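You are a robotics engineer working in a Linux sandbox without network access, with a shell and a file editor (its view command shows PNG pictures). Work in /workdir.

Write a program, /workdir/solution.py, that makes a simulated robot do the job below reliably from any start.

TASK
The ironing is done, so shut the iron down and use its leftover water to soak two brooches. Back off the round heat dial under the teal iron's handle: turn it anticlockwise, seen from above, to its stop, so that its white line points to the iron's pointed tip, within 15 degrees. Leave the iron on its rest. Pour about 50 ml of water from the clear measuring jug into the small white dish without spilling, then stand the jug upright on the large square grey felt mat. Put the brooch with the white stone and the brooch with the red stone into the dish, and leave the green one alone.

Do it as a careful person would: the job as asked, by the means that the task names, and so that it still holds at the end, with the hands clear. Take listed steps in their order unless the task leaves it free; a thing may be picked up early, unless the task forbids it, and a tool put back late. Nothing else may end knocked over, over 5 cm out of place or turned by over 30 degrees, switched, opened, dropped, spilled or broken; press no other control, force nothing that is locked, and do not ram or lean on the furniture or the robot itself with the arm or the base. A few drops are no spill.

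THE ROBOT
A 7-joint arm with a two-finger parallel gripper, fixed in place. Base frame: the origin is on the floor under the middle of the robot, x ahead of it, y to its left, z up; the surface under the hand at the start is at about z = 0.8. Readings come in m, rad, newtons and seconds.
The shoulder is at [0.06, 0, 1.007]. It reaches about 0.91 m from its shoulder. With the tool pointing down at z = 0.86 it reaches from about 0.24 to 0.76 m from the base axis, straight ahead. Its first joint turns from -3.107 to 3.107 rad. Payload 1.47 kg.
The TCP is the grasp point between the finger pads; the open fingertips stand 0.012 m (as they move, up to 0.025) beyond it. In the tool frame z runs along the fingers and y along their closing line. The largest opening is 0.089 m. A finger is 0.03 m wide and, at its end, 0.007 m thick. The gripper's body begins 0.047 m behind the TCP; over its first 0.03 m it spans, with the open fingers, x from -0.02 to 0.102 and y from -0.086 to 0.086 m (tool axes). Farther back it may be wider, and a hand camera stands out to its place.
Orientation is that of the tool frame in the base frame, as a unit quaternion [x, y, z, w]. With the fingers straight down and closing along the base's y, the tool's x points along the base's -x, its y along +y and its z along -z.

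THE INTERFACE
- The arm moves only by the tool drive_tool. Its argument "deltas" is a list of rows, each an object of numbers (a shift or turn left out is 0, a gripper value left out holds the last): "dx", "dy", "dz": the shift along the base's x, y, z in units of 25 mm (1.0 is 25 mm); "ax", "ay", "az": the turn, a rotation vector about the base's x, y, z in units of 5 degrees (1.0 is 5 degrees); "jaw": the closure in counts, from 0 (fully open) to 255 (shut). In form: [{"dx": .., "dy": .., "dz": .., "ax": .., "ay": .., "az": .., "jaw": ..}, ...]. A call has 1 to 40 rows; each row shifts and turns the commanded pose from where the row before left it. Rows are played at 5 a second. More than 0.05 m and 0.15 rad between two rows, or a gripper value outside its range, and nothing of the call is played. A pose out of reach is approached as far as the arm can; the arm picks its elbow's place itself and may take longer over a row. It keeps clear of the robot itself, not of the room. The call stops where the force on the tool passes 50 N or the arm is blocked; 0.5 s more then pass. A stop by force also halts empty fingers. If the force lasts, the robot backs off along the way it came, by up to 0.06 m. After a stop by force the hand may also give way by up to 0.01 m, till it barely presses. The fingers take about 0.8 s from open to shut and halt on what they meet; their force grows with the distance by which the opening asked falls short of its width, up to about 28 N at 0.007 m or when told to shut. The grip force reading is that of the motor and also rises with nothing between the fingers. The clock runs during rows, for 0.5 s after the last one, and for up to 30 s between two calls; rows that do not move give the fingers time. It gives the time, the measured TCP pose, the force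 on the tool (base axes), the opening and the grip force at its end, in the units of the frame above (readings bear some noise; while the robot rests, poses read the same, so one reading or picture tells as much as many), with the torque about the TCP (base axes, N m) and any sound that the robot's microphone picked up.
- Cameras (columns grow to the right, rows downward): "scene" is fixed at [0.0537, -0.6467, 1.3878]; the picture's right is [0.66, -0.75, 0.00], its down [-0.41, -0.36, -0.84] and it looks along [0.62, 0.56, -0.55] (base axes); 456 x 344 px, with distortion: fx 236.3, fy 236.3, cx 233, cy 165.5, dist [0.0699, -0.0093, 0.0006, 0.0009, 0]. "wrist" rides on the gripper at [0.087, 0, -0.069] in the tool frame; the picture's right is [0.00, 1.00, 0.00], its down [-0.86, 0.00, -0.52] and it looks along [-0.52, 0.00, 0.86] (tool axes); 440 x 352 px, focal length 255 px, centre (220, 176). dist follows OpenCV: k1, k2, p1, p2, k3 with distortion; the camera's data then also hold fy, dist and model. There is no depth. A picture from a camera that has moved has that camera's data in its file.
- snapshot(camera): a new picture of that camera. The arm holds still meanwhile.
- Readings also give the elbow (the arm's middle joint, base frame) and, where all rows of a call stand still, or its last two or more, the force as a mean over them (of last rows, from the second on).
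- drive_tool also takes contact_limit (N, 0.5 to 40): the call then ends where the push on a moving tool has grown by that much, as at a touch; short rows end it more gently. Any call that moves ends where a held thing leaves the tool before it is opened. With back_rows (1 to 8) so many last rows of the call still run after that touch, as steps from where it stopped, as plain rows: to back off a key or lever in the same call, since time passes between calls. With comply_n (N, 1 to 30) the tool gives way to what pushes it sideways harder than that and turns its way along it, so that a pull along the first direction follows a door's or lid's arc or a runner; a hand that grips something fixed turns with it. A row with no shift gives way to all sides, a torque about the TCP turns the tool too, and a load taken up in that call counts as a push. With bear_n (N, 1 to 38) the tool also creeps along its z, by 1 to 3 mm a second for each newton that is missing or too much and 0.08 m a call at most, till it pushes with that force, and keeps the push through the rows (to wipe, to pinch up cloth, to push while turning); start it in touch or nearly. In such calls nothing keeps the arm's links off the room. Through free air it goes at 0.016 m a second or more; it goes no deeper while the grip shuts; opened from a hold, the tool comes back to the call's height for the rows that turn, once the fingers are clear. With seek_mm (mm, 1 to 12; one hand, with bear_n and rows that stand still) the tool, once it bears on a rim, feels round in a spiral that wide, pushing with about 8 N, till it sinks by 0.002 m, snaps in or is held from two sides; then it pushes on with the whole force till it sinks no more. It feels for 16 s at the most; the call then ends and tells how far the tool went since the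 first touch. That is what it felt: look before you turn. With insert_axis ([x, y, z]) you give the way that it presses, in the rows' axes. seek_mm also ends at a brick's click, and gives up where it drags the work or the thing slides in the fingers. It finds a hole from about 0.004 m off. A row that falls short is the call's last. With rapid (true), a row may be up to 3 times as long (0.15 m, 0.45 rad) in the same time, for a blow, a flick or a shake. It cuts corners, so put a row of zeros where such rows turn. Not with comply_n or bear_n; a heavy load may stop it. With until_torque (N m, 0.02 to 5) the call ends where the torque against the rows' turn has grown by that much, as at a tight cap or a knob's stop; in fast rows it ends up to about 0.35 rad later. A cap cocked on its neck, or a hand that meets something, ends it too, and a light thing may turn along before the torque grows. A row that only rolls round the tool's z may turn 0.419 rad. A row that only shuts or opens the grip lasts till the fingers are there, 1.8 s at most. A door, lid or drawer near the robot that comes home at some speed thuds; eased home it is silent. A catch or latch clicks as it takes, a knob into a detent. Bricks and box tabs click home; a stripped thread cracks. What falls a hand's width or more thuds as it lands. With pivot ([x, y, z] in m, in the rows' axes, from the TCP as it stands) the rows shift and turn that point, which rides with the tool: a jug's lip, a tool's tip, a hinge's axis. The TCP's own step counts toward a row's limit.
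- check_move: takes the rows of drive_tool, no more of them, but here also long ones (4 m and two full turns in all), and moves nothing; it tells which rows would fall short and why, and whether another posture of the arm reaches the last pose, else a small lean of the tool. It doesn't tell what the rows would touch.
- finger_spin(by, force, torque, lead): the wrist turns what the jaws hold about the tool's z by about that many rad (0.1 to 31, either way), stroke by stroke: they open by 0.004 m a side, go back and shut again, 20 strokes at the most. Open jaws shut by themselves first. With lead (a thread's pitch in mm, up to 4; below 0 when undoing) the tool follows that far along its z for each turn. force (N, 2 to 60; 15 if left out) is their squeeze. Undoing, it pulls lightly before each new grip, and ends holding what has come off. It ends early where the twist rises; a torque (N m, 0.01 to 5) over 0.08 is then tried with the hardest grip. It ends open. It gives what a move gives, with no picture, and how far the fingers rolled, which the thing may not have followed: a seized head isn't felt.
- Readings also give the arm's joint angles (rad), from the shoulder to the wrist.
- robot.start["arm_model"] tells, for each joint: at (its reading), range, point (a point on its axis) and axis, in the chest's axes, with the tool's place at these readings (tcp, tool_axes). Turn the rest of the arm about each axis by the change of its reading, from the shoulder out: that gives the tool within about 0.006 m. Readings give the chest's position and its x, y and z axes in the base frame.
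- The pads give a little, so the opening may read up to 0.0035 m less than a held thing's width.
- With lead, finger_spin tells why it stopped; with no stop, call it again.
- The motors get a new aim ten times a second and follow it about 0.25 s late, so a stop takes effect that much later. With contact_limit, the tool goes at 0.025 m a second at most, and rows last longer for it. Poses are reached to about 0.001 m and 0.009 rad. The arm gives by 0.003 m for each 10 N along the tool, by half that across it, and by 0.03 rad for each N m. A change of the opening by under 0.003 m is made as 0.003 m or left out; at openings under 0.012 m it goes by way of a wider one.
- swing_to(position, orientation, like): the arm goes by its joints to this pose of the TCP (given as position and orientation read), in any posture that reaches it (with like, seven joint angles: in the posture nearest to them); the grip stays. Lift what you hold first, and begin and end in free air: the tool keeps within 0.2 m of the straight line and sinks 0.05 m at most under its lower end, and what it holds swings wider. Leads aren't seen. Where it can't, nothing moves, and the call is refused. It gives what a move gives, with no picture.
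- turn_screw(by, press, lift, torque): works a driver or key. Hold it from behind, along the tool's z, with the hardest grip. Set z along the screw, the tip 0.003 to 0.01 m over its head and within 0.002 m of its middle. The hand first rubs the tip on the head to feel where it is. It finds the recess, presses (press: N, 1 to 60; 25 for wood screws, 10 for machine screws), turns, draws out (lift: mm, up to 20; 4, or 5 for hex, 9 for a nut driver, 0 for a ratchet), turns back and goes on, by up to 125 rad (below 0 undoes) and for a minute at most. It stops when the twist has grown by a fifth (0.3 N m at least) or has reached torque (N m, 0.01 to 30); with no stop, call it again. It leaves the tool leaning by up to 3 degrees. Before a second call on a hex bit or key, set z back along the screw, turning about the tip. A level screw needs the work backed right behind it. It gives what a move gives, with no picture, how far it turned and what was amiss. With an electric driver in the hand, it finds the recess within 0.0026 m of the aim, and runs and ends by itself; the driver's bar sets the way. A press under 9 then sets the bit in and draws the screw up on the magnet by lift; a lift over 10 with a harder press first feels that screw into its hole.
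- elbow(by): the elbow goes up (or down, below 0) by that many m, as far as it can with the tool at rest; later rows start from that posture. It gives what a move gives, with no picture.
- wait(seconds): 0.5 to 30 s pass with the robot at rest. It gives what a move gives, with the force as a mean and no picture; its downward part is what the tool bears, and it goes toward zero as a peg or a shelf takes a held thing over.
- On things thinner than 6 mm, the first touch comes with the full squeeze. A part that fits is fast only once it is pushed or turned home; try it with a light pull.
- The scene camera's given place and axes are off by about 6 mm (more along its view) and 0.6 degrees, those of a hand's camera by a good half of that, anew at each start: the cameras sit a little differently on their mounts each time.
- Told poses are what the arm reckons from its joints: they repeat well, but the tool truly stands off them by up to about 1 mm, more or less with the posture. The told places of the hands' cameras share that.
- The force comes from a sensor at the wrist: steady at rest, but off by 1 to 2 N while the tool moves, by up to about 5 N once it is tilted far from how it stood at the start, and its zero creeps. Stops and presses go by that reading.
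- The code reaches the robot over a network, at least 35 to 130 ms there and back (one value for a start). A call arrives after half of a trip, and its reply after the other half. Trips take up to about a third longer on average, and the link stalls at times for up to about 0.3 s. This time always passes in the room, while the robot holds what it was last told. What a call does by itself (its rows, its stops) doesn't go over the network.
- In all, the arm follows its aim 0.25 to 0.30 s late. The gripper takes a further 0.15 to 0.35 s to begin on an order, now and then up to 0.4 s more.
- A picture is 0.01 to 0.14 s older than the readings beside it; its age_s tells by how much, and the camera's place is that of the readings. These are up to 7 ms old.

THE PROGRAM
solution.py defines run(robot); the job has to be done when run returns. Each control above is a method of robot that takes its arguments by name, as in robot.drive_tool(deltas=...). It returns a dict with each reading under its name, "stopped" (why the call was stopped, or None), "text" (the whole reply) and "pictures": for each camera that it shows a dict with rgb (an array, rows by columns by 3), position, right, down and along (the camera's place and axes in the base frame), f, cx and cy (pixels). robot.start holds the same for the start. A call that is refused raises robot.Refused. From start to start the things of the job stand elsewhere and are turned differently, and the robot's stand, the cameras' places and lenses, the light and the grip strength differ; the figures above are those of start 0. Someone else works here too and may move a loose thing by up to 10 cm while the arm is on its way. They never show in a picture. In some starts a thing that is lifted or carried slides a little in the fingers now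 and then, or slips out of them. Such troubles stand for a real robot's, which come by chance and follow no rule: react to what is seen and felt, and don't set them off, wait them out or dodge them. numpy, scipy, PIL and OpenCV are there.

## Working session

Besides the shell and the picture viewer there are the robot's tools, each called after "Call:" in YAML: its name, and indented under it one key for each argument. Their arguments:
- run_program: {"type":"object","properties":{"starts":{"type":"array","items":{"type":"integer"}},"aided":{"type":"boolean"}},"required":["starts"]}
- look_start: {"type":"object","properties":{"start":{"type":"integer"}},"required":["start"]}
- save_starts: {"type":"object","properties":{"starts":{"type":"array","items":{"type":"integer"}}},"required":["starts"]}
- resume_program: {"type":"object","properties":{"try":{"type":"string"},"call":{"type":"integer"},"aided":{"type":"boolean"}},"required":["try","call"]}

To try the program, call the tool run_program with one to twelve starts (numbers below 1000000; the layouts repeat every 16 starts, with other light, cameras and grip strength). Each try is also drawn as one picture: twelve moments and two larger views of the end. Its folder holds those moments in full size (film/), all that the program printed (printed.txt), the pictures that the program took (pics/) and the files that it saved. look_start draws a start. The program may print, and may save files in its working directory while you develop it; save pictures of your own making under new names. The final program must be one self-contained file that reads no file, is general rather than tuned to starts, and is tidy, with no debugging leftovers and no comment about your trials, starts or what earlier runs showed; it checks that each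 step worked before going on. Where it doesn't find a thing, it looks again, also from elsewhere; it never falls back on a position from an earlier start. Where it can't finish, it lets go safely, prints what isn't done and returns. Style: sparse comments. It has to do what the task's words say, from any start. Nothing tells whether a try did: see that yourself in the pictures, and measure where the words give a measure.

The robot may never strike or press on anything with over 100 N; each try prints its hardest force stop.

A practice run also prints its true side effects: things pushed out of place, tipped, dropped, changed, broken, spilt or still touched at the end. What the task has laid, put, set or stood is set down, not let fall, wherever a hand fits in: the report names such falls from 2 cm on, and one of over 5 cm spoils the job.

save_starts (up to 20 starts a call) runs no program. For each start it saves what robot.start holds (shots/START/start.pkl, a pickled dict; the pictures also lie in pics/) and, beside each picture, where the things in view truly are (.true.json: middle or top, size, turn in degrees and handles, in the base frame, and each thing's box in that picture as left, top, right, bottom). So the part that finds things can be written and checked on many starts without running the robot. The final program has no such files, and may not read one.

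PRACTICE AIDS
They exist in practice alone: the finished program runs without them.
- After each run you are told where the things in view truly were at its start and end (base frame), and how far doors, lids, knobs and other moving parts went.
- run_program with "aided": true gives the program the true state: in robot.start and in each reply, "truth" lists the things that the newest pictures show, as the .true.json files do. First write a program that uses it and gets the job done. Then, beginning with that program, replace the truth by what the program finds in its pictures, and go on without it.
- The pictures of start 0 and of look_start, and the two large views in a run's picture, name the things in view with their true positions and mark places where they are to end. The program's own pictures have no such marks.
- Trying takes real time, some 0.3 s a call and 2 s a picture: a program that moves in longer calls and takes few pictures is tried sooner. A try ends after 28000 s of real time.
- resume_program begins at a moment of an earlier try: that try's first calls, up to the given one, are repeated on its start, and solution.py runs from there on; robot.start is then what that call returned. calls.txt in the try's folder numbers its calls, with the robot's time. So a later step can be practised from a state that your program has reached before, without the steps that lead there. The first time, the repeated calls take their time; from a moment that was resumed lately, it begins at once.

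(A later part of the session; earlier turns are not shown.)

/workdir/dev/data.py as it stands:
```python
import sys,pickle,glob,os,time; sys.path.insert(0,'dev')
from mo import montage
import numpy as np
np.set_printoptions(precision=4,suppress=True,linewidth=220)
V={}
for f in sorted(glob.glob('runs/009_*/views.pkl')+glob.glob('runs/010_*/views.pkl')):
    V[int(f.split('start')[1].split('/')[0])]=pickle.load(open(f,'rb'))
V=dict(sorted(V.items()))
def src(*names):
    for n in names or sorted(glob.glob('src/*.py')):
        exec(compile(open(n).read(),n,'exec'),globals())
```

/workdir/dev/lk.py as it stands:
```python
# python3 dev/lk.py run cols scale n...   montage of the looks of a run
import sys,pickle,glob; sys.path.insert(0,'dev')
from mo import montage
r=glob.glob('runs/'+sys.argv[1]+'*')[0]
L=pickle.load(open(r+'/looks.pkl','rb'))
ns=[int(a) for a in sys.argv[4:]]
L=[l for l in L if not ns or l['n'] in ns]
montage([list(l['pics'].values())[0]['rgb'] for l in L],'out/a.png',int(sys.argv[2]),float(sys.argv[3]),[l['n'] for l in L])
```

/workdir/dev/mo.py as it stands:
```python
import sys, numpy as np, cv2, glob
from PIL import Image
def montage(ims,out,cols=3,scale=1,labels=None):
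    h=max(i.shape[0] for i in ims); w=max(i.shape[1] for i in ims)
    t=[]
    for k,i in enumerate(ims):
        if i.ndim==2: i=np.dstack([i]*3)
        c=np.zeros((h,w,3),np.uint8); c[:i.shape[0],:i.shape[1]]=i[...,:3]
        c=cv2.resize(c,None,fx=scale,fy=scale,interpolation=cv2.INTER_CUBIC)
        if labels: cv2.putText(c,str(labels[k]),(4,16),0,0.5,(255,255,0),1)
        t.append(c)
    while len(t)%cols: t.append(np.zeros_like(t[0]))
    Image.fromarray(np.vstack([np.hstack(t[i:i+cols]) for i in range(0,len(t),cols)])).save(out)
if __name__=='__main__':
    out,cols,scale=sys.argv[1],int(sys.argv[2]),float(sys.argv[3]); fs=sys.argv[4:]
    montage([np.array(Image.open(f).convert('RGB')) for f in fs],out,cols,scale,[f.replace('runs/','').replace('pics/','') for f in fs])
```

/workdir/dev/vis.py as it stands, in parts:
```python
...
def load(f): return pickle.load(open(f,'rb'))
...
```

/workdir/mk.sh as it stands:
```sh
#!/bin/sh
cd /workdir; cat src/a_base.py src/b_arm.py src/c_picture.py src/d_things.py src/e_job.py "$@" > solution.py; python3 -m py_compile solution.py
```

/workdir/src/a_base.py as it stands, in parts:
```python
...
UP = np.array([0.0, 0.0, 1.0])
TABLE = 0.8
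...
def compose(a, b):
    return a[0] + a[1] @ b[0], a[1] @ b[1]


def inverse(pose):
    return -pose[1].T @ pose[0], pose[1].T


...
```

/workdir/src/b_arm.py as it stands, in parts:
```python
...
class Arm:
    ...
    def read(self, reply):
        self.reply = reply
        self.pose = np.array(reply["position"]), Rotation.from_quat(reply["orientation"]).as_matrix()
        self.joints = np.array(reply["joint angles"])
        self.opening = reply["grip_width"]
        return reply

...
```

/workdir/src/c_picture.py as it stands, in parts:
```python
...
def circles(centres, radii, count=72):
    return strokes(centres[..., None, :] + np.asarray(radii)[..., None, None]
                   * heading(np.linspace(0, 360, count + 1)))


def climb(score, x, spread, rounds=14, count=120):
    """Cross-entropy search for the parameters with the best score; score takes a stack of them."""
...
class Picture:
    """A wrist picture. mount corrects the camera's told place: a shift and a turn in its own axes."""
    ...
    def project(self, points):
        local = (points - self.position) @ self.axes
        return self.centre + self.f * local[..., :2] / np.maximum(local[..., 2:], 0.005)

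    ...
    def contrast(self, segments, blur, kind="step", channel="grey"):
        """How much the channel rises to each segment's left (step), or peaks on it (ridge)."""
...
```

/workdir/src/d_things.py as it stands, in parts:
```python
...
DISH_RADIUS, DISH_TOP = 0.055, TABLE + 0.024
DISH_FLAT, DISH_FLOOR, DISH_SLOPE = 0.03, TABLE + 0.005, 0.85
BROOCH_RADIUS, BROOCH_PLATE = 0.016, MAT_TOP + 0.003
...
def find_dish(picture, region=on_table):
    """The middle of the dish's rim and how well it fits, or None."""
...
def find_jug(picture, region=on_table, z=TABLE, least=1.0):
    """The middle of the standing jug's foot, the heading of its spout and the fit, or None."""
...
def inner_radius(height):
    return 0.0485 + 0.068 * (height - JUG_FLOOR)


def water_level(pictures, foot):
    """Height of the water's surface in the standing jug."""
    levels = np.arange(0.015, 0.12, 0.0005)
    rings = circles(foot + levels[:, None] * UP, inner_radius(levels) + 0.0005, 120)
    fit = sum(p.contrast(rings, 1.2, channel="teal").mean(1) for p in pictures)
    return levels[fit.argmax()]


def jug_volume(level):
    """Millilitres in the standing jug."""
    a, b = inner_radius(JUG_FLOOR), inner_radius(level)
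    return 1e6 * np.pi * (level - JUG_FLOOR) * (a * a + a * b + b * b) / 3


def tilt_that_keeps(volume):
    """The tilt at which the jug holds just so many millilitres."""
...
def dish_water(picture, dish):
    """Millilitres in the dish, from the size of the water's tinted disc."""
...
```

```bash
cd /workdir; cut -c1-200 runs/012_start0/log.txt | tail -n +24 | head -170
```

```text
  6     8 > turn_dial
  6     8  > see_dial
  7    17   - travel ([0.5994 0.2368 1.146 ], R(x>0,z[ 0.52  0.   -0.86])) = True [0.0s]
  8    17   - find_iron <pic 8> = ([0.519  0.2388 0.818 ], -179.3, 0.8907) [0.0s]
 10    22   - travel ([0.6694 0.1346 0.9274], R(x>91,z[-0.01  0.99 -0.15])) = True [0.0s]
 11    22   - find_dial <pic 11> [0.668  0.2407 0.889 ] = ([0.6637 0.2411 0.889 ], 10) [0.1s]
 11    22  < see_dial = ([0.6637 0.2411 0.889 ], 10, -269.3) [0.2s]
 12    23  - travel ([0.665  0.1396 0.9412], R(x>91,z[-0.01  0.99 -0.14])) = True [0.0s]
 13    25    drive_tool 3 [0.6645 0.1597 0.9113] F [ 3.   2.7 -0.5] T [0.02 0.19 0.41] w=0.0541 0.1  
 14    25  - find_dial <pic 14> [0.6637 0.2411 0.889 ] = ([0.6641 0.2409 0.889 ], 11) [0.1s]
 14    25  > wind_dial [0.6639 0.241  0.889 ] -269.3
 15    28     drive_tool 8 [0.6644 0.1993 0.9049] F [ 2.8  2.9 -0.7] T [0.05 0.19 0.38] w=0.0541 0.1  
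 16    30     drive_tool 18 [0.6642 0.1989 0.9002] F [2.8 2.7 0.1] T [0.07 0.17 0.38] w=0.0541 0.2 stopped in row 12: the force on the tool changed by as much as was ask 
 17    31     drive_tool 2 [0.6649 0.1981 0.9031] F [ 2.9  2.7 -0.9] T [0.08 0.19 0.39] w=0.0541 0.0  
 18    33     drive_tool 7 [0.6646 0.2262 0.903 ] F [ 2.9  2.4 -0.7] T [0.06 0.19 0.38] w=0.0541 0.0  
 19    36     drive_tool 10 [0.6589 0.2263 0.902 ] F [ 3.3  1.2 -2.2] T [-0.06  0.13  0.18] w=0.0536 0.1  
 20    38     drive_tool 2 [0.6594 0.2255 0.903 ] F [ 3.81  0.43 -0.66] T [-0.05  0.2   0.15] w=0.0397 17.1  
 21    42     drive_tool 18 [0.6685 0.2251 0.9031] F [ 6.5  1.4 -0.9] T [0.06 0.22 0.44] w=0.0397 16.1  
 22    44     drive_tool 2 [0.668  0.2259 0.9032] F [ 4.05  2.43 -1.05] T [0.11 0.22 0.49] w=0.0544 0.0  
 23    48     drive_tool 16 [0.6577 0.2264 0.902 ] F [ 2.9  1.3 -0.8] T [-0.08  0.17  0.23] w=0.0544 0.1  
 24    50     drive_tool 2 [0.6588 0.2251 0.9031] F [ 4.27  0.74 -0.31] T [-0.07  0.19  0.2 ] w=0.04 16.5  
 25    54     drive_tool 18 [0.6683 0.2248 0.9032] F [ 5.9  1.9 -0.6] T [0.01 0.21 0.45] w=0.04 16.8  
 26    56     drive_tool 2 [0.6674 0.2256 0.9027] F [ 3.9   2.37 -0.94] T [0.09 0.21 0.49] w=0.0536 0.0  click
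 27    59     drive_tool 16 [0.6575 0.2256 0.9023] F [ 2.7  1.6 -0.6] T [-0.08  0.18  0.21] w=0.0536 0.0  
 28    62     drive_tool 2 [0.6583 0.2255 0.9025] F [4.22 1.28 0.08] T [-0.07  0.22  0.12] w=0.0403 16.7  
 29    66     drive_tool 18 [0.6677 0.2248 0.9025] F [ 6.7  2.7 -0.7] T [0.08 0.22 0.43] w=0.0403 16.7  
 30    67     drive_tool 2 [0.667  0.2255 0.9025] F [ 3.89  2.65 -0.92] T [0.08 0.21 0.48] w=0.0541 0.0  
 31    71     drive_tool 16 [0.6566 0.2254 0.9023] F [ 3.   1.2 -0.7] T [-0.1   0.18  0.24] w=0.0541 0.0  
 32    73     drive_tool 2 [0.6574 0.2252 0.9028] F [2.92 1.65 0.06] T [-0.09  0.19  0.19] w=0.04 16.5  
 33    77     drive_tool 18 [0.6671 0.2248 0.9029] F [ 6.7  2.6 -1. ] T [0.09 0.22 0.46] w=0.04 16.8  
 34    78     drive_tool 2 [0.6664 0.2252 0.9027] F [ 4.35  2.71 -1.12] T [0.1  0.22 0.54] w=0.0536 0.1  
 35    82     drive_tool 16 [0.6564 0.2253 0.9024] F [2.6 1.7 0. ] T [-0.06  0.19  0.18] w=0.0536 0.0  
 36    84     drive_tool 2 [0.6568 0.2251 0.9025] F [2.63 1.68 0.1 ] T [-0.07  0.19  0.17] w=0.0403 16.8  
 37    87     drive_tool 18 [0.6616 0.2238 0.9027] F [ 3.4  2.7 -0.3] T [0.05 0.15 0.36] w=0.0403 16.9 stopped in row 11: the torque grew by the amount asked; the commanded  click
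 38    89     drive_tool 2 [0.6616 0.2238 0.9027] F [ 2.99  2.53 -0.5 ] T [0.05 0.18 0.37] w=0.0541 0.0  
 39    90     drive_tool 2 [0.6616 0.2238 0.9027] F [ 2.92  2.55 -0.63] T [0.05 0.18 0.37] w=0.0541 0.1  
 40    91     drive_tool 2 [0.6642 0.2253 0.9022] F [ 3.2  2.6 -0.7] T [0.05 0.19 0.42] w=0.0541 0.0  
 40    91  < wind_dial = True [0.2s]
 41    92    drive_tool 6 [0.6644 0.1897 0.9028] F [ 3.1  2.4 -0.7] T [0.05 0.19 0.41] w=0.0541 0.1  
 42    94    drive_tool 5 [0.6651 0.1396 0.9413] F [ 3.3  2.7 -0.5] T [0.02 0.19 0.45] w=0.0541 0.0  
 43    94    TRUTH: dial [0.662 0.24  0.885] now=0.3
 43    94  - find_dial <pic 43> [0.6637 0.2411 0.889 ] = ([0.6613 0.2417 0.889 ], 181) [0.1s]
 43    94 < turn_dial = None [0.6s]
 43    94 > take_jug
 43    94  > see_jug
 45    98   - travel ([0.6127 0.4332 1.066 ], R(x>85,z[ 0.04  0.51 -0.86])) = True [0.0s]
 46    98   - find_jug <pic 46> fn 0.8 = ([0.6135 0.472  0.8   ], 86.02, 2.353) [0.9s]
 47   102   - travel ([0.5547 0.4491 1.0569], R(x>20,z[ 0.62  0.23 -0.75])) = True [0.0s]
 48   102   - find_jug <pic 48> fn 0.8 = ([0.615 0.471 0.8  ], 87.11, 2.485) [0.9s]
 48   102   - water_level (<pic 46>, <pic 48>) [0.615 0.471 0.8  ] = 0.0565 [0.0s]
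 48   102  < see_jug = None [1.9s]
 49   104    drive_tool 2 [0.5547 0.4493 1.057 ] F [ 0.85 -0.26  1.27] T [-0.03  0.25  0.01] w=0.0301 0.0  
 50   108  - travel ([0.5729 0.4257 1.0019], R(x>137,z[ 0.04  0.04 -1.  ])) [ 0.6903  0.7076 -0.      0.9463  0.007   1.4357 -1.7035] = True [0.0s]
 51   108  - find_jug <pic 51> fn 0.8 0.5 = ([0.6126 0.4714 0.8   ], 86.39, 1.83) [1.1s]
 52   110    drive_tool 2 [0.5702 0.4273 0.9828] F [ 0.8 -0.2  0.5] T [0.03 0.11 0.  ] w=0.0301 0.0  
 53   114    drive_tool 12 [0.5729 0.4296 0.9218] F [ 0.7 -0.7 -0.1] T [0.1  0.1  0.01] w=0.0301 0.0  
 54   115    wait 0 [0.5728 0.4296 0.922 ] F [ 0.8  -0.24  0.37] T [0.04 0.12 0.  ] w=0.0301 0.0  
 55   117    drive_tool 2 [0.5731 0.4293 0.922 ] F [ 1.21 -0.63  0.38] T [ 0.12  0.02 -0.06] w=0.0061 27.7  
 56   119    drive_tool 10 [0.5732 0.4292 0.9465] F [ 0.5  0.  -5.3] T [-0.2   0.28  0.  ] w=0.0061 27.6  
 57   121    wait 0 [0.5732 0.4292 0.9464] F [ 0.52 -0.1  -5.27] T [-0.21  0.28  0.  ] w=0.0061 27.7  
 57   121 < take_jug = None [3.6s]
 57   121 > pour
 57   121  > face_dish
 58   121   - way_to ([ 0.1619 -0.1663  0.85  ], R(x>-100,z[0. 0. 1.])) = [106: ..([ 0.206  -0.1292  0.972 ], R(x>-50,z[-0.04 -0.03 -1.  ]))] [0.7s]
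 59   130     drive_tool 36 [0.3781 0.3233 0.9716] F [ 0.8 -0.5 -4.9] T [-0.13  0.33  0.  ] w=0.0061 27.6  
 60   138     drive_tool 36 [0.3151 0.0315 0.9719] F [ 0.8 -0.3 -5. ] T [0.33 0.15 0.  ] w=0.0061 27.5  
 61   145     drive_tool 34 [ 0.206  -0.1287  0.9721] F [ 0.7  -0.14 -5.39] T [ 0.22 -0.14 -0.01] w=0.0061 28.1  
 62   145     TRUTH: jug [ 0.166 -0.15   0.921] yaw=83.0 tilt=2
 62   145   - find_dish <pic 62> fn = ([ 0.2693 -0.1264  0.824 ], 2.742) [0.1s]
 62   145  < face_dish = ((260, ([ 0.1619 -0.1663  0.85  ], R(x>-100,z[0. 0. 1.]))), <pic 62>) [1.0s]
 64   150    drive_tool 21 [ 0.326  -0.0214  0.9864] F [ 1.3  0.2 -5.5] T [ 0.07 -0.06  0.02] w=0.0061 27.6  
 65   155    drive_tool 21 [ 0.3211 -0.0509  0.9758] F [ 3.   1.  -6.5] T [-0.16  0.18  0.29] w=0.0061 27.7  
 66   158    wait 0 [ 0.3211 -0.0509  0.9759] F [ 2.96  1.05 -6.5 ] T [-0.16  0.18  0.28] w=0.0061 27.6  
 67   166    drive_tool 36 [ 0.2064 -0.129   0.9715] F [ 0.6 -0.5 -5.2] T [ 0.26 -0.14  0.  ] w=0.0061 27.8  
 68   166    TRUTH: jug [ 0.167 -0.15   0.921] yaw=83.0 tilt=2
 68   166  - find_dish <pic 68> fn = ([ 0.2694 -0.126   0.824 ], 2.74) [0.1s]
 68   166  - dish_water <pic 68> [ 0.2694 -0.126   0.824 ] = 0 [0.0s]
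 70   171    drive_tool 21 [ 0.3266 -0.0207  0.9865] F [ 0.8 -0.2 -5.7] T [ 0.13 -0.09  0.02] w=0.0061 27.5  
 71   176    drive_tool 21 [ 0.3209 -0.0519  0.9736] F [ 3.1  1.3 -5.7] T [-0.28  0.2   0.29] w=0.0061 27.9  
 72   179    wait 0 [ 0.3211 -0.0519  0.9739] F [ 3.03  1.43 -5.94] T [-0.26  0.18  0.28] w=0.0061 27.6  
 73   186    drive_tool 36 [ 0.2063 -0.1288  0.9717] F [ 0.2 -0.2 -5. ] T [ 0.22 -0.2   0.  ] w=0.0061 27.6  
 74   186    TRUTH: jug [ 0.167 -0.15   0.921] yaw=83.0 tilt=1
 74   186  - find_dish <pic 74> fn = ([ 0.2693 -0.1262  0.824 ], 2.732) [0.1s]
 74   186  - dish_water <pic 74> [ 0.2693 -0.1262  0.824 ] = 16.81 [0.0s]
 76   192    drive_tool 21 [ 0.3258 -0.0212  0.9869] F [ 1.4  0.  -5.6] T [0.1  0.01 0.03] w=0.0061 28.2  
 77   196    drive_tool 21 [ 0.3205 -0.0539  0.9727] F [ 3.3  1.  -6. ] T [-0.19  0.21  0.34] w=0.0061 27.6  
 78   199    wait 0 [ 0.3198 -0.0544  0.9728] F [ 3.4   1.16 -5.81] T [-0.22  0.22  0.35] w=0.0061 27.4  
 79   207    drive_tool 36 [ 0.2058 -0.1292  0.9713] F [ 0.5 -0.1 -4.5] T [ 0.19 -0.15  0.  ] w=0.0061 27.6  
 80   207  - find_dish <pic 80> fn = ([ 0.2696 -0.1262  0.824 ], 2.703) [0.1s]
 80   207  - dish_water <pic 80> [ 0.2696 -0.1262  0.824 ] = 42.39 [0.0s]
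 82   212    drive_tool 21 [ 0.3251 -0.0211  0.9867] F [ 1.2 -0.2 -4.9] T [ 0.12 -0.02  0.02] w=0.0061 27.4  
 83   217    drive_tool 21 [ 0.3203 -0.0544  0.9724] F [ 3.3  1.4 -5.6] T [-0.25  0.21  0.33] w=0.0061 27.2  
 84   220    wait 0 [ 0.3202 -0.0543  0.9723] F [ 3.19  1.38 -5.63] T [-0.24  0.21  0.31] w=0.0061 27.7  
 85   228    drive_tool 36 [ 0.2058 -0.129   0.9705] F [ 0.5 -0.2 -4.7] T [ 0.21 -0.15  0.  ] w=0.0061 27.9  
 86   228    TRUTH: jug [ 0.166 -0.15   0.92 ] yaw=83.0 tilt=1
 86   228  - find_dish <pic 86> fn = ([ 0.2693 -0.126   0.824 ], 2.696) [0.1s]
 86   228  - dish_water <pic 86> [ 0.2693 -0.126   0.824 ] = 53.35 [0.0s]
 86   228 < pour = None [1.7s]
 86   228 > park_jug
 87   228  - way_to ([ 0.5962 -0.1283  0.852 ], R(x>-100,z[ 0. -0.  1.])) = [37: ..([ 0.6403 -0.0913  0.974 ], R(x>-50,z[-0.04 -0.03 -1.  ]))] [0.0s]
 88   236    drive_tool 37 [ 0.6405 -0.0912  0.9728] F [ 0.32 -0.49 -4.77] T [ 0.23 -0.18  0.  ] w=0.0061 27.7  
 88   236  > set_down_jug 0.812
 89   239     drive_tool 10 [ 0.641  -0.0911  0.9452] F [ 0.7 -0.3 -4.6] T [ 0.23 -0.12 -0.01] w=0.0061 27.3  
 90   243     drive_tool 40 [ 0.6408 -0.0917  0.9357] F [ 0.  -0.8 -3.3] T [ 0.14 -0.04 -0.01] w=0.0061 28.1 stopped in row 16: the force on the tool changed by as much as was ask 
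 91   244     drive_tool 2 [ 0.6405 -0.0907  0.9356] F [ 0.24 -0.47 -0.26] T [ 0.07  0.03 -0.01] w=0.0301 0.1  
 92   247     drive_tool 10 [ 0.6437 -0.0886  1.0155] F [ 0.3 -0.1  0.8] T [0.02 0.03 0.  ] w=0.0301 0.0  
 93   247     TRUTH: jug [ 0.602 -0.112  0.884] yaw=83.0 tilt=0
 93   247   - find_jug <pic 93> fn 0.812 0.5 = ([ 0.6026 -0.1297  0.812 ], 263.1, 0.9312) [0.3s]
 93   247  < set_down_jug = None [0.3s]
 93   247 < park_jug = None [0.6s]
 93   247 > soak white
 93   247  > take_brooch white
 94   249     drive_tool 2 [ 0.6438 -0.0886  1.0155] F [ 0.34 -0.09  0.77] T [0.01 0.03 0.  ] w=0.0461 0.0  
 94   249   > reach_over white
 96   252    - travel ([0.7163 0.0423 0.9053], R(x>4,z[ 0.  0. -1.])) [ 0.0646  0.7219 -0.      1.1862  0.      1.2335  0.0001] = True [0.0s]
 96   252   < reach_over = (3.69, 0) [0.1s]
 97   252   - find_brooches <pic 97> fn = ((white, [0.7137 0.0399 0.815 ], 3.284)) [0.1s]
 98   255     drive_tool 4 [0.7145 0.0399 0.8607] F [ 0.5 -0.3  0.8] T [0.05 0.06 0.  ] w=0.0461 0.0  
 99   256     drive_tool 5 [0.7142 0.04   0.8401] F [ 0.4 -0.4  1. ] T [ 0.06  0.05 -0.01] w=0.0461 0.0  
100   259     drive_tool 14 [0.7141 0.04   0.8351] F [ 0.2 -0.2  1.8] T [0.06 0.06 0.01] w=0.0461 0.2 stopped in row 10: the force on the tool changed by as much as was ask 
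101   260     drive_tool 2 [0.7141 0.04   0.8374] F [ 0.5 -0.2  0.5] T [0.04 0.07 0.  ] w=0.0461 0.1  
102   262     drive_tool 2 [0.7142 0.0399 0.8372] F [ 0.44 -0.33  0.5 ] T [0.06 0.05 0.  ] w=0.0317 28.1  
103   264     drive_tool 8 [0.7136 0.04   0.8675] F [ 0.7 -0.2  0.3] T [0.03 0.09 0.  ] w=0.0317 27.8  
103   264  < take_brooch = True [0.2s]
103   264  > lay_in_dish white
103   264   - way_to ([ 0.2693 -0.126   0.884 ], R(x>-31,z[ 0. -0.  1.])) = None [1.2s]
103   264   - way_to ([ 0.2693 -0.126   0.884 ], R(x>-1,z[ 0. -0.  1.])) = None [1.2s]
103   264   - way_to ([ 0.2693 -0.126   0.884 ], R(x>-61,z[ 0. -0.  1.])) = None [3.8s]
104   264   - way_to ([ 0.2693 -0.126   0.884 ], R(x>29,z[0. 0. 1.])) = [76: ..([ 0.2697 -0.1257  0.9094], R(x>29,z[-0. -0. -1.]))] [0.9s]
105   279     drive_tool 38 [0.4665 0.1434 0.9956] F [ 0.1 -0.6  0.7] T [0.1  0.01 0.  ] w=0.0317 27.9  
106   288     drive_tool 38 [ 0.2692 -0.1256  0.9095] F [ 0.9 -0.6  0.4] T [0.09 0.12 0.01] w=0.0317 28.5  
107   288     TRUTH: brooch [ 0.268 -0.126  0.889] yaw=-65.0 tilt=0
107   288   - find_dish <pic 107> fn = ([ 0.269 -0.124  0.824], 1.86) [0.1s]
108   289     drive_tool 6 [ 0.2556 -0.1312  0.8643] F [ 0.7 -0.4  0.5] T [0.07 0.1  0.  ] w=0.0317 28.0  
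109   293     drive_tool 13 [ 0.2562 -0.1312  0.8402] F [ 0.7 -0.5  0.8] T [0.08 0.1  0.  ] w=0.0317 28.0  
110   294     drive_tool 2 [ 0.256  -0.1309  0.8402] F [ 0.57 -0.46  0.74] T [0.05 0.06 0.  ] w=0.0381 0.0  
111   296     drive_tool 9 [ 0.256  -0.1315  0.9098] F [ 0.5 -0.4  1. ] T [0.06 0.06 0.  ] w=0.0381 0.1  
111   296  < lay_in_dish = True [7.3s]
112   296    TRUTH: brooch [ 0.255 -0.131  0.813] yaw=-66.0 tilt=0
112   296 < soak = None [7.5s]
112   296 > soak red
112   296  > take_brooch red
113   298     drive_tool 2 [ 0.256  -0.1314  0.9097] F [ 0.5  -0.44  0.93] T [ 0.08  0.08 -0.01] w=0.0461 0.1  
113   298   > reach_over red
114   300    - travel ([0.546  0.0593 0.9053], R(x>7,z[ 0.  0. -1.])) [0.1217 0.1337 0.     2.0646 0.0001 0.9431 0.0002] = True [0.0s]
114   300   < reach_over = (6.962, 0) [0.1s]
115   300   - find_brooches <pic 115> fn = ((red, [0.5437 0.0598 0.815 ], 2.944)) [0.1s]
116   302     drive_tool 4 [0.5435 0.0596 0.8603] F [ 1.1 -0.3  0.8] T [0.04 0.15 0.  ] w=0.0461 0.0  
117   303     drive_tool 5 [0.5435 0.0598 0.84  ] F [ 1.2 -0.4  0.7] T [0.06 0.17 0.01] w=0.0461 0.0  
118   306     drive_tool 14 [0.5442 0.0598 0.8354] F [ 0.7 -0.5  1.5] T [0.08 0.14 0.  ] w=0.0461 0.0 stopped in row 10: the force on the tool changed by as much as was ask 
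119   307     drive_tool 2 [0.544  0.0598 0.8376] F [ 0.7 -0.8  0.6] T [0.11 0.1  0.  ] w=0.0461 0.1  
120   308     drive_tool 2 [0.5439 0.0601 0.8376] F [ 0.87 -0.83  0.65] T [0.12 0.13 0.  ] w=0.0 22.6  
121   310     drive_tool 2 [0.5439 0.0601 0.8376] F [ 0.89 -0.84  0.69] T [0.12 0.12 0.01] w=0.0456 0.0  
122   312     drive_tool 6 [0.5432 0.0598 0.9051] F [ 1.  -0.6  0.8] T [0.09 0.14 0.  ] w=0.0456 0.0  
122   312  < take_brooch = False [0.2s]
122   312  > take_brooch red
123   313     drive_tool 2 [0.543  0.0598 0.9047] F [ 0.98 -0.62  0.75] T [ 0.1   0.15 -0.01] w=0.0456 0.1  
123   313   > reach_over red
124   314    - travel ([0.5437 0.0598 0.9053], R(x>7,z[ 0.  0. -1.])) [0.1232 0.1269 0.     2.0733 0.0001 0.9412 0.0002] = True [0.0s]
124   314   < reach_over = (7.047, 0) [0.1s]
125   314     TRUTH: brooch [ 0.52  -0.012  0.817] yaw=-86.0 tilt=0
125   314   - find_brooches <pic 125> fn = ((red, [ 0.5218 -0.0122  0.815 ], 2.543)) [0.1s]
125   314  < take_brooch = False [0.2s]
125   314  > take_brooch red
126   315     drive_tool 2 [0.5444 0.0598 0.9057] F [ 0.66 -0.41  0.54] T [0.06 0.08 0.  ] w=0.0456 0.0  
126   315   > reach_over red
127   317    - travel ([ 0.5218 -0.0122  0.9053], R(x>28,z[ 0.  0. -1.])) [-0.0261  0.0478  0.      2.1717  0.0001  0.922  -0.5233] = True [0.0s]
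127   317   < reach_over = (28.49, 0) [0.1s]
128   317   - find_brooches <pic 128> fn = ((red, [ 0.5204 -0.0116  0.815 ], 3.031)) [0.1s]
129   318     drive_tool 4 [ 0.5204 -0.0114  0.8601] F [ 1.2 -0.6  0.7] T [0.09 0.16 0.  ] w=0.0456 0.1  
```

View /workdir/runs/012_start0/film.png

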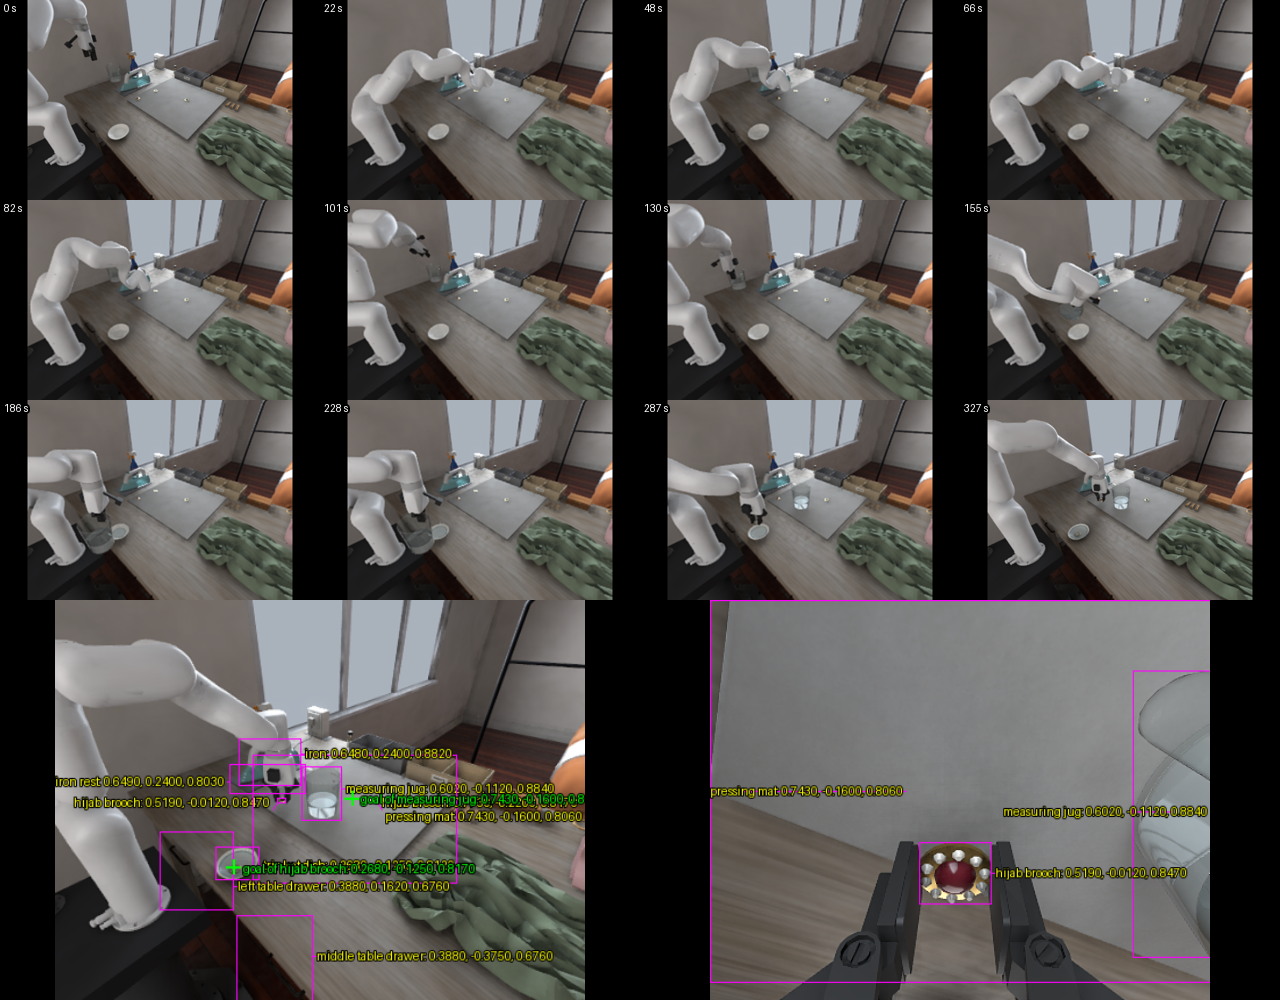

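```bash
cd /workdir; cut -c1-200 runs/012_start0/log.txt | tail -n 18; python3 dev/lk.py 012 4 1 51 62 68 74 80 86 93 97 107 112 115 125; python3 -c "
import pickle;s=pickle.load(open('shots/0/start.pkl','rb'));print(s['arm_model'])"
```

```text
127   317    - travel ([ 0.5218 -0.0122  0.9053], R(x>28,z[ 0.  0. -1.])) [-0.0261  0.0478  0.      2.1717  0.0001  0.922  -0.5233] = True [0.0s]
127   317   < reach_over = (28.49, 0) [0.1s]
128   317   - find_brooches <pic 128> fn = ((red, [ 0.5204 -0.0116  0.815 ], 3.031)) [0.1s]
129   318     drive_tool 4 [ 0.5204 -0.0114  0.8601] F [ 1.2 -0.6  0.7] T [0.09 0.16 0.  ] w=0.0456 0.1  
130   320     drive_tool 5 [ 0.5204 -0.0116  0.8399] F [ 0.6 -0.6  0.8] T [0.09 0.08 0.01] w=0.0456 0.0  
131   322     drive_tool 14 [ 0.5209 -0.0115  0.8351] F [ 0.9 -0.7  1.3] T [0.1  0.12 0.02] w=0.0456 0.0 stopped in row 11: the force on the tool changed by as much as was ask 
132   324     drive_tool 2 [ 0.5207 -0.0114  0.8372] F [ 0.9 -0.5  0.2] T [0.07 0.13 0.  ] w=0.0456 0.1  
133   325     drive_tool 2 [ 0.5208 -0.0114  0.8371] F [ 0.93 -0.53  0.26] T [0.08 0.12 0.  ] w=0.0312 28.6  
134   327     drive_tool 8 [ 0.5205 -0.0117  0.8672] F [ 0.7 -0.5  0.4] T [0.08 0.1  0.  ] w=0.0312 27.7  
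134   327  < take_brooch = True [0.2s]
134   327  > lay_in_dish red
134   327   - way_to ([ 0.269 -0.124  0.884], R(x>-31,z[ 0. -0.  1.])) = None [2.7s]
134   327   - way_to ([ 0.269 -0.124  0.884], R(x>-1,z[ 0. -0.  1.])) = None [0.9s]
134   327   - way_to ([ 0.269 -0.124  0.884], R(x>-61,z[ 0. -0.  1.])) = None [2.8s]
134   327   - way_to ([ 0.269 -0.124  0.884], R(x>29,z[0. 0. 1.])) = None [0.9s]
134   327   - way_to ([ 0.269 -0.124  0.884], R(x>-91,z[ 0. -0.  1.])) = None [2.6s]
134   327   - way_to ([ 0.269 -0.124  0.884], R(x>59,z[0. 0. 1.])) = None [0.8s]
134   327   - way_to ([ 0.269 -0.124  0.884], R(x>-121,z[ 0. -0.  1.])) = None [2.8s]
{'at': [0.74857, -0.20141, -0.04224, 1.82876, -0.00855, 1.51372, -2.43369], 'range': [[-3.05433, 3.05433], [-2.02458, 2.05949], [-3.05433, 3.05433], [-0.05236, 3.15905], [-3.05433, 3.05433], [-1.65806, 3.10669], [-3.05433, 3.05433]], 'point': [[0.06, 0.0, 0.0], [0.06, 0.0, 0.0], [0.0171, -0.0399, 0.2871], [0.0562, -0.0065, 0.2976], [0.3198, 0.2181, 0.3555], [0.3198, 0.2181, 0.3555], [0.3776, 0.2676, 0.2585]], 'axis': [[0.0, 0.0, 1.0], [-0.6806, 0.7327, 0.0], [-0.1465, -0.1361, 0.9798], [-0.6497, 0.7601, 0.0084], [0.7586, 0.649, -0.0568], [-0.6501, 0.7598, -0.0002], [0.0003, 0.0, -1.0]], 'slides': [False, False, False, False, False, False, False], 'tcp': [0.3777, 0.2676, 0.1087], 'tool_axes': [[-1.0, 0.0003, -0.0003], [0.0003, 1.0, 0.0], [0.0003, 0.0, -1.0]]}
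```

View /workdir/out/a.png

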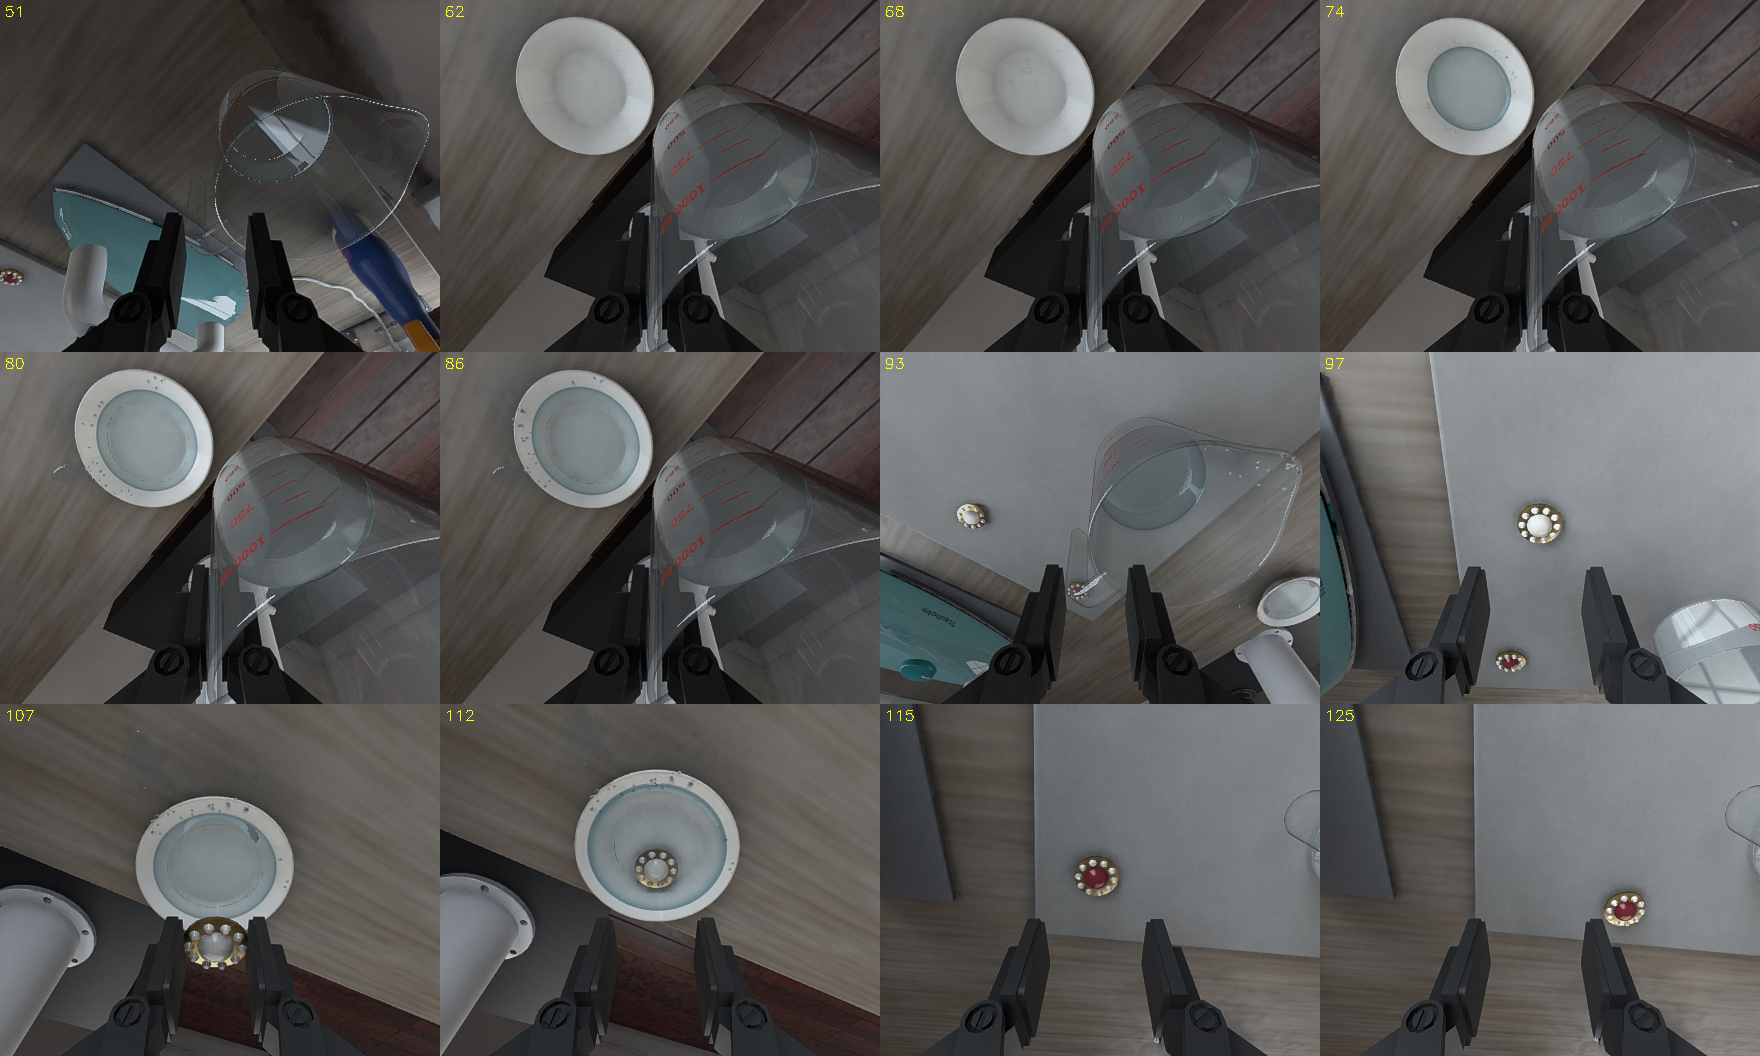

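```bash
cd /workdir; cat > dev/c1.py <<'E'
exec(open('dev/data.py').read()); src()
L={l['n']:l for l in pickle.load(open('runs/012_start0/looks.pkl','rb'))}
P=lambda n: Picture(L[n]['pics']['wrist'],L[n]['mount'],L[n]['opening'])
ims=[]
for n in (62,68,74,80,86):
    p=P(n); foot,ax=compose(L[n]['pose'],inverse(L[n]['hold']))
    def sc(x):
        c=foot+x[:,:3]
        return p.contrast(circles(c,inner_radius(x[:,2])+0.0005,180),1.0,channel='teal').mean(1)
    x,f=max((climb(sc,[0,0,z],[.003,.003,.004],20,200) for z in (0.05,0.056)),key=lambda r:r[1])
    # dish
    d=find_dish(p)[0]
    def sd(x): return p.contrast(circles(d+x[:,:3],np.full(len(x),DISH_RADIUS),180),1.0).mean(1)
    xd,fd=climb(sd,[0,0,0],[.001,.001,.002])
    dd=d+xd
    def sw(x): return p.contrast(circles(dd+x[:,1:2]*UP,x[:,0],180),1.0,channel='teal').mean(1)
    xw,fw=max((climb(sw,[r,-0.019+0.85*(r-0.03)],[.002,.002]) for r in (0.034,0.04,0.045)),key=lambda r:r[1])
    print(n,foot,x,round(f,2),round(jug_volume(x[2]),1),'| dish',dd,'water r,dz',xw,round(fw,2))
    im=cv2.resize(p.rgb.astype(np.uint8),None,fx=2,fy=2,interpolation=cv2.INTER_CUBIC)
    for u in np.vstack([p.project(circles(foot+x,inner_radius(x[2])+0.0005,60)[:,0]),p.project(circles(dd+xw[1]*UP,xw[0],40)[:,0])]): cv2.circle(im,tuple((u*2+0.5).round().astype(int)),1,(255,255,0),-1)
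    ims.append(im)
for n in (107,112):
    p=P(n); d=find_dish(p)[0]
    def sd(x): return p.contrast(circles(d+x[:,:3],np.full(len(x),DISH_RADIUS),180),1.0).mean(1)
    xd,fd=climb(sd,[0,0,0],[.001,.001,.002]); dd=d+xd
    def sw(x): return p.contrast(circles(dd+x[:,1:2]*UP,x[:,0],180),1.0,channel='teal').mean(1)
    xw,fw=climb(sw,[0.044,-0.007],[.002,.002]); print(n,dd,xw,fw)
for n in (46,48,51,93):
    p=P(n); z=0.812 if n==93 else 0.8
    f=find_jug(p,on_table,z,0.5); 
    def sc(x): return p.contrast(circles(f[0]+x[:,:3],inner_radius(x[:,2])+0.0005,180),1.0,channel='teal').mean(1)
    x,ff=max((climb(sc,[0,0,z],[.001,.001,.004],20,200) for z in (0.05,0.056)),key=lambda r:r[1])
    print(n,f,water_level([p],f[0]),x,ff)
montage([ims[0],ims[2],ims[3],ims[4]],'out/a.png',2)
E
python3 dev/c1.py
```

```text
62 [ 0.162  -0.1652  0.8499] [-0.0017  0.0002  0.0502] 1.3 347.7 | dish [ 0.2693 -0.1261  0.8233] water r,dz [ 0.0355 -0.0266] 0.1
68 [ 0.1624 -0.1656  0.8493] [-0.0016  0.0006  0.0505] 1.3 350.0 | dish [ 0.2695 -0.1258  0.8233] water r,dz [0.0214 0.0075] 0.12
74 [ 0.1621 -0.1658  0.8497] [-0.0016  0.0007  0.049 ] 1.29 337.0 | dish [ 0.2694 -0.126   0.8233] water r,dz [ 0.0357 -0.0129] 2.11
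80 [ 0.1617 -0.166   0.8492] [-0.0032  0.0003  0.0453] 1.25 307.1 | dish [ 0.2696 -0.126   0.8234] water r,dz [ 0.0421 -0.0079] 2.08
86 [ 0.1615 -0.1663  0.8486] [-0.0038  0.0008  0.043 ] 1.14 287.6 | dish [ 0.2693 -0.1259  0.8236] water r,dz [ 0.0443 -0.0064] 2.05
107 [ 0.2687 -0.1244  0.8221] [ 0.0439 -0.004 ] 2.2296336605303955
112 [ 0.2688 -0.1245  0.8239] [ 0.0471 -0.0027] 2.6172001137768492
46 (array([0.6135, 0.472 , 0.8   ]), np.float64(86.01522081324687), 2.353300295105986) 0.056000000000000036 [-0.0003  0.0003  0.0558] 2.226517042918014
48 (array([0.615, 0.471, 0.8  ]), np.float64(87.10767817219482), 2.4854067478985127) 0.056000000000000036 [0.0002 0.0004 0.0558] 2.3072688401837405
51 (array([0.6126, 0.4714, 0.8   ]), np.float64(86.39462150421505), 1.8301073937534007) 0.055000000000000035 [ 0.0007 -0.0004  0.0539] 1.3852082767598402
93 (array([ 0.6026, -0.1297,  0.812 ]), np.float64(263.0982033943742), 0.9311992313514902) 0.05100000000000003 [0.0012 0.0008 0.0522] 1.4023145857411818
```

View /workdir/out/a.png

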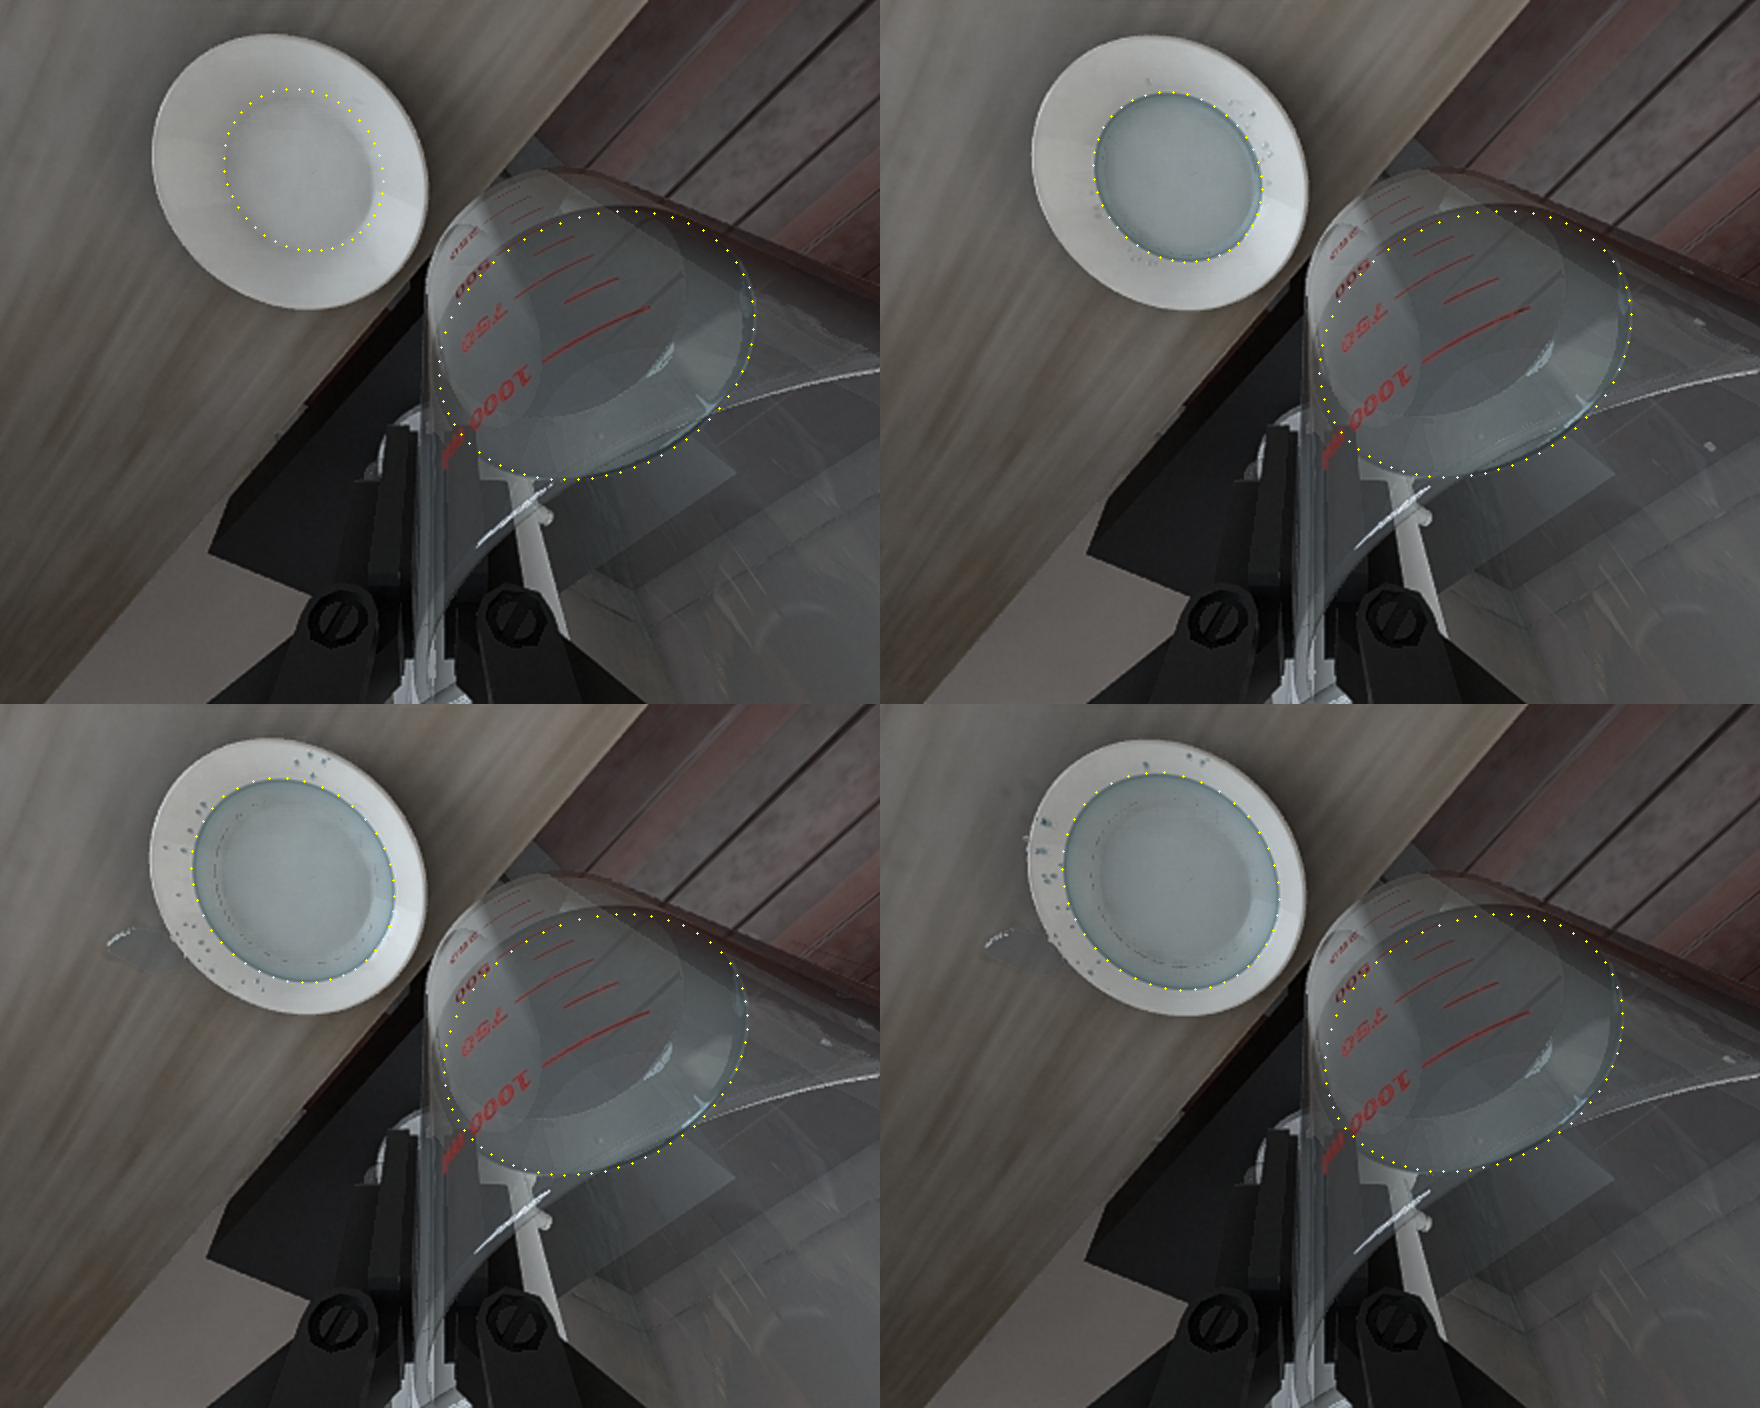

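```bash
cd /workdir; sed -n 66,92p runs/012_start0/calls.txt; python3 - <<'E'
p='src/d_things.py'; s=open(p).read()
s=s.replace("DISH_FLAT, DISH_FLOOR, DISH_SLOPE = 0.03, TABLE + 0.005, 0.85","DISH_FLAT, DISH_FLOOR, DISH_SLOPE = 0.0297, TABLE + 0.0064, 0.77")
open(p,'w').write(s)
exec(open('dev/data.py').read()); src()
v=jug_volume(0.0565); print(v,[tilt_that_keeps(v-x) for x in (0,14,38,49)])
L={l['n']:l for l in pickle.load(open('runs/012_start0/looks.pkl','rb'))}
for n in (62,68,74,80,86):
    p=Picture(L[n]['pics']['wrist'],L[n]['mount'],L[n]['opening']); print(dish_water(p,find_dish(p)[0]))
E
```

```text
66 158.0 s wait
67 165.8 s drive_tool
68 165.8 s snapshot
69 166.0 s check_move
70 170.8 s drive_tool
71 175.6 s drive_tool
72 178.7 s wait
73 186.5 s drive_tool
74 186.5 s snapshot
75 186.7 s check_move
76 191.5 s drive_tool
77 196.3 s drive_tool
78 199.3 s wait
79 207.1 s drive_tool
80 207.2 s snapshot
81 207.3 s check_move
82 212.1 s drive_tool
83 216.9 s drive_tool
84 220.0 s wait
85 227.8 s drive_tool
86 227.9 s snapshot
87 228.3 s check_move
88 236.3 s drive_tool
89 238.9 s drive_tool
90 242.7 s drive_tool
91 244.3 s drive_tool
92 246.9 s drive_tool
400.23216271006555 [54.89111291280807, 55.4939869426674, 56.542880089214044, 57.0306671986795]
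0.0
0.0
15.563386545711943
38.61566499666499
48.503748035497416
```

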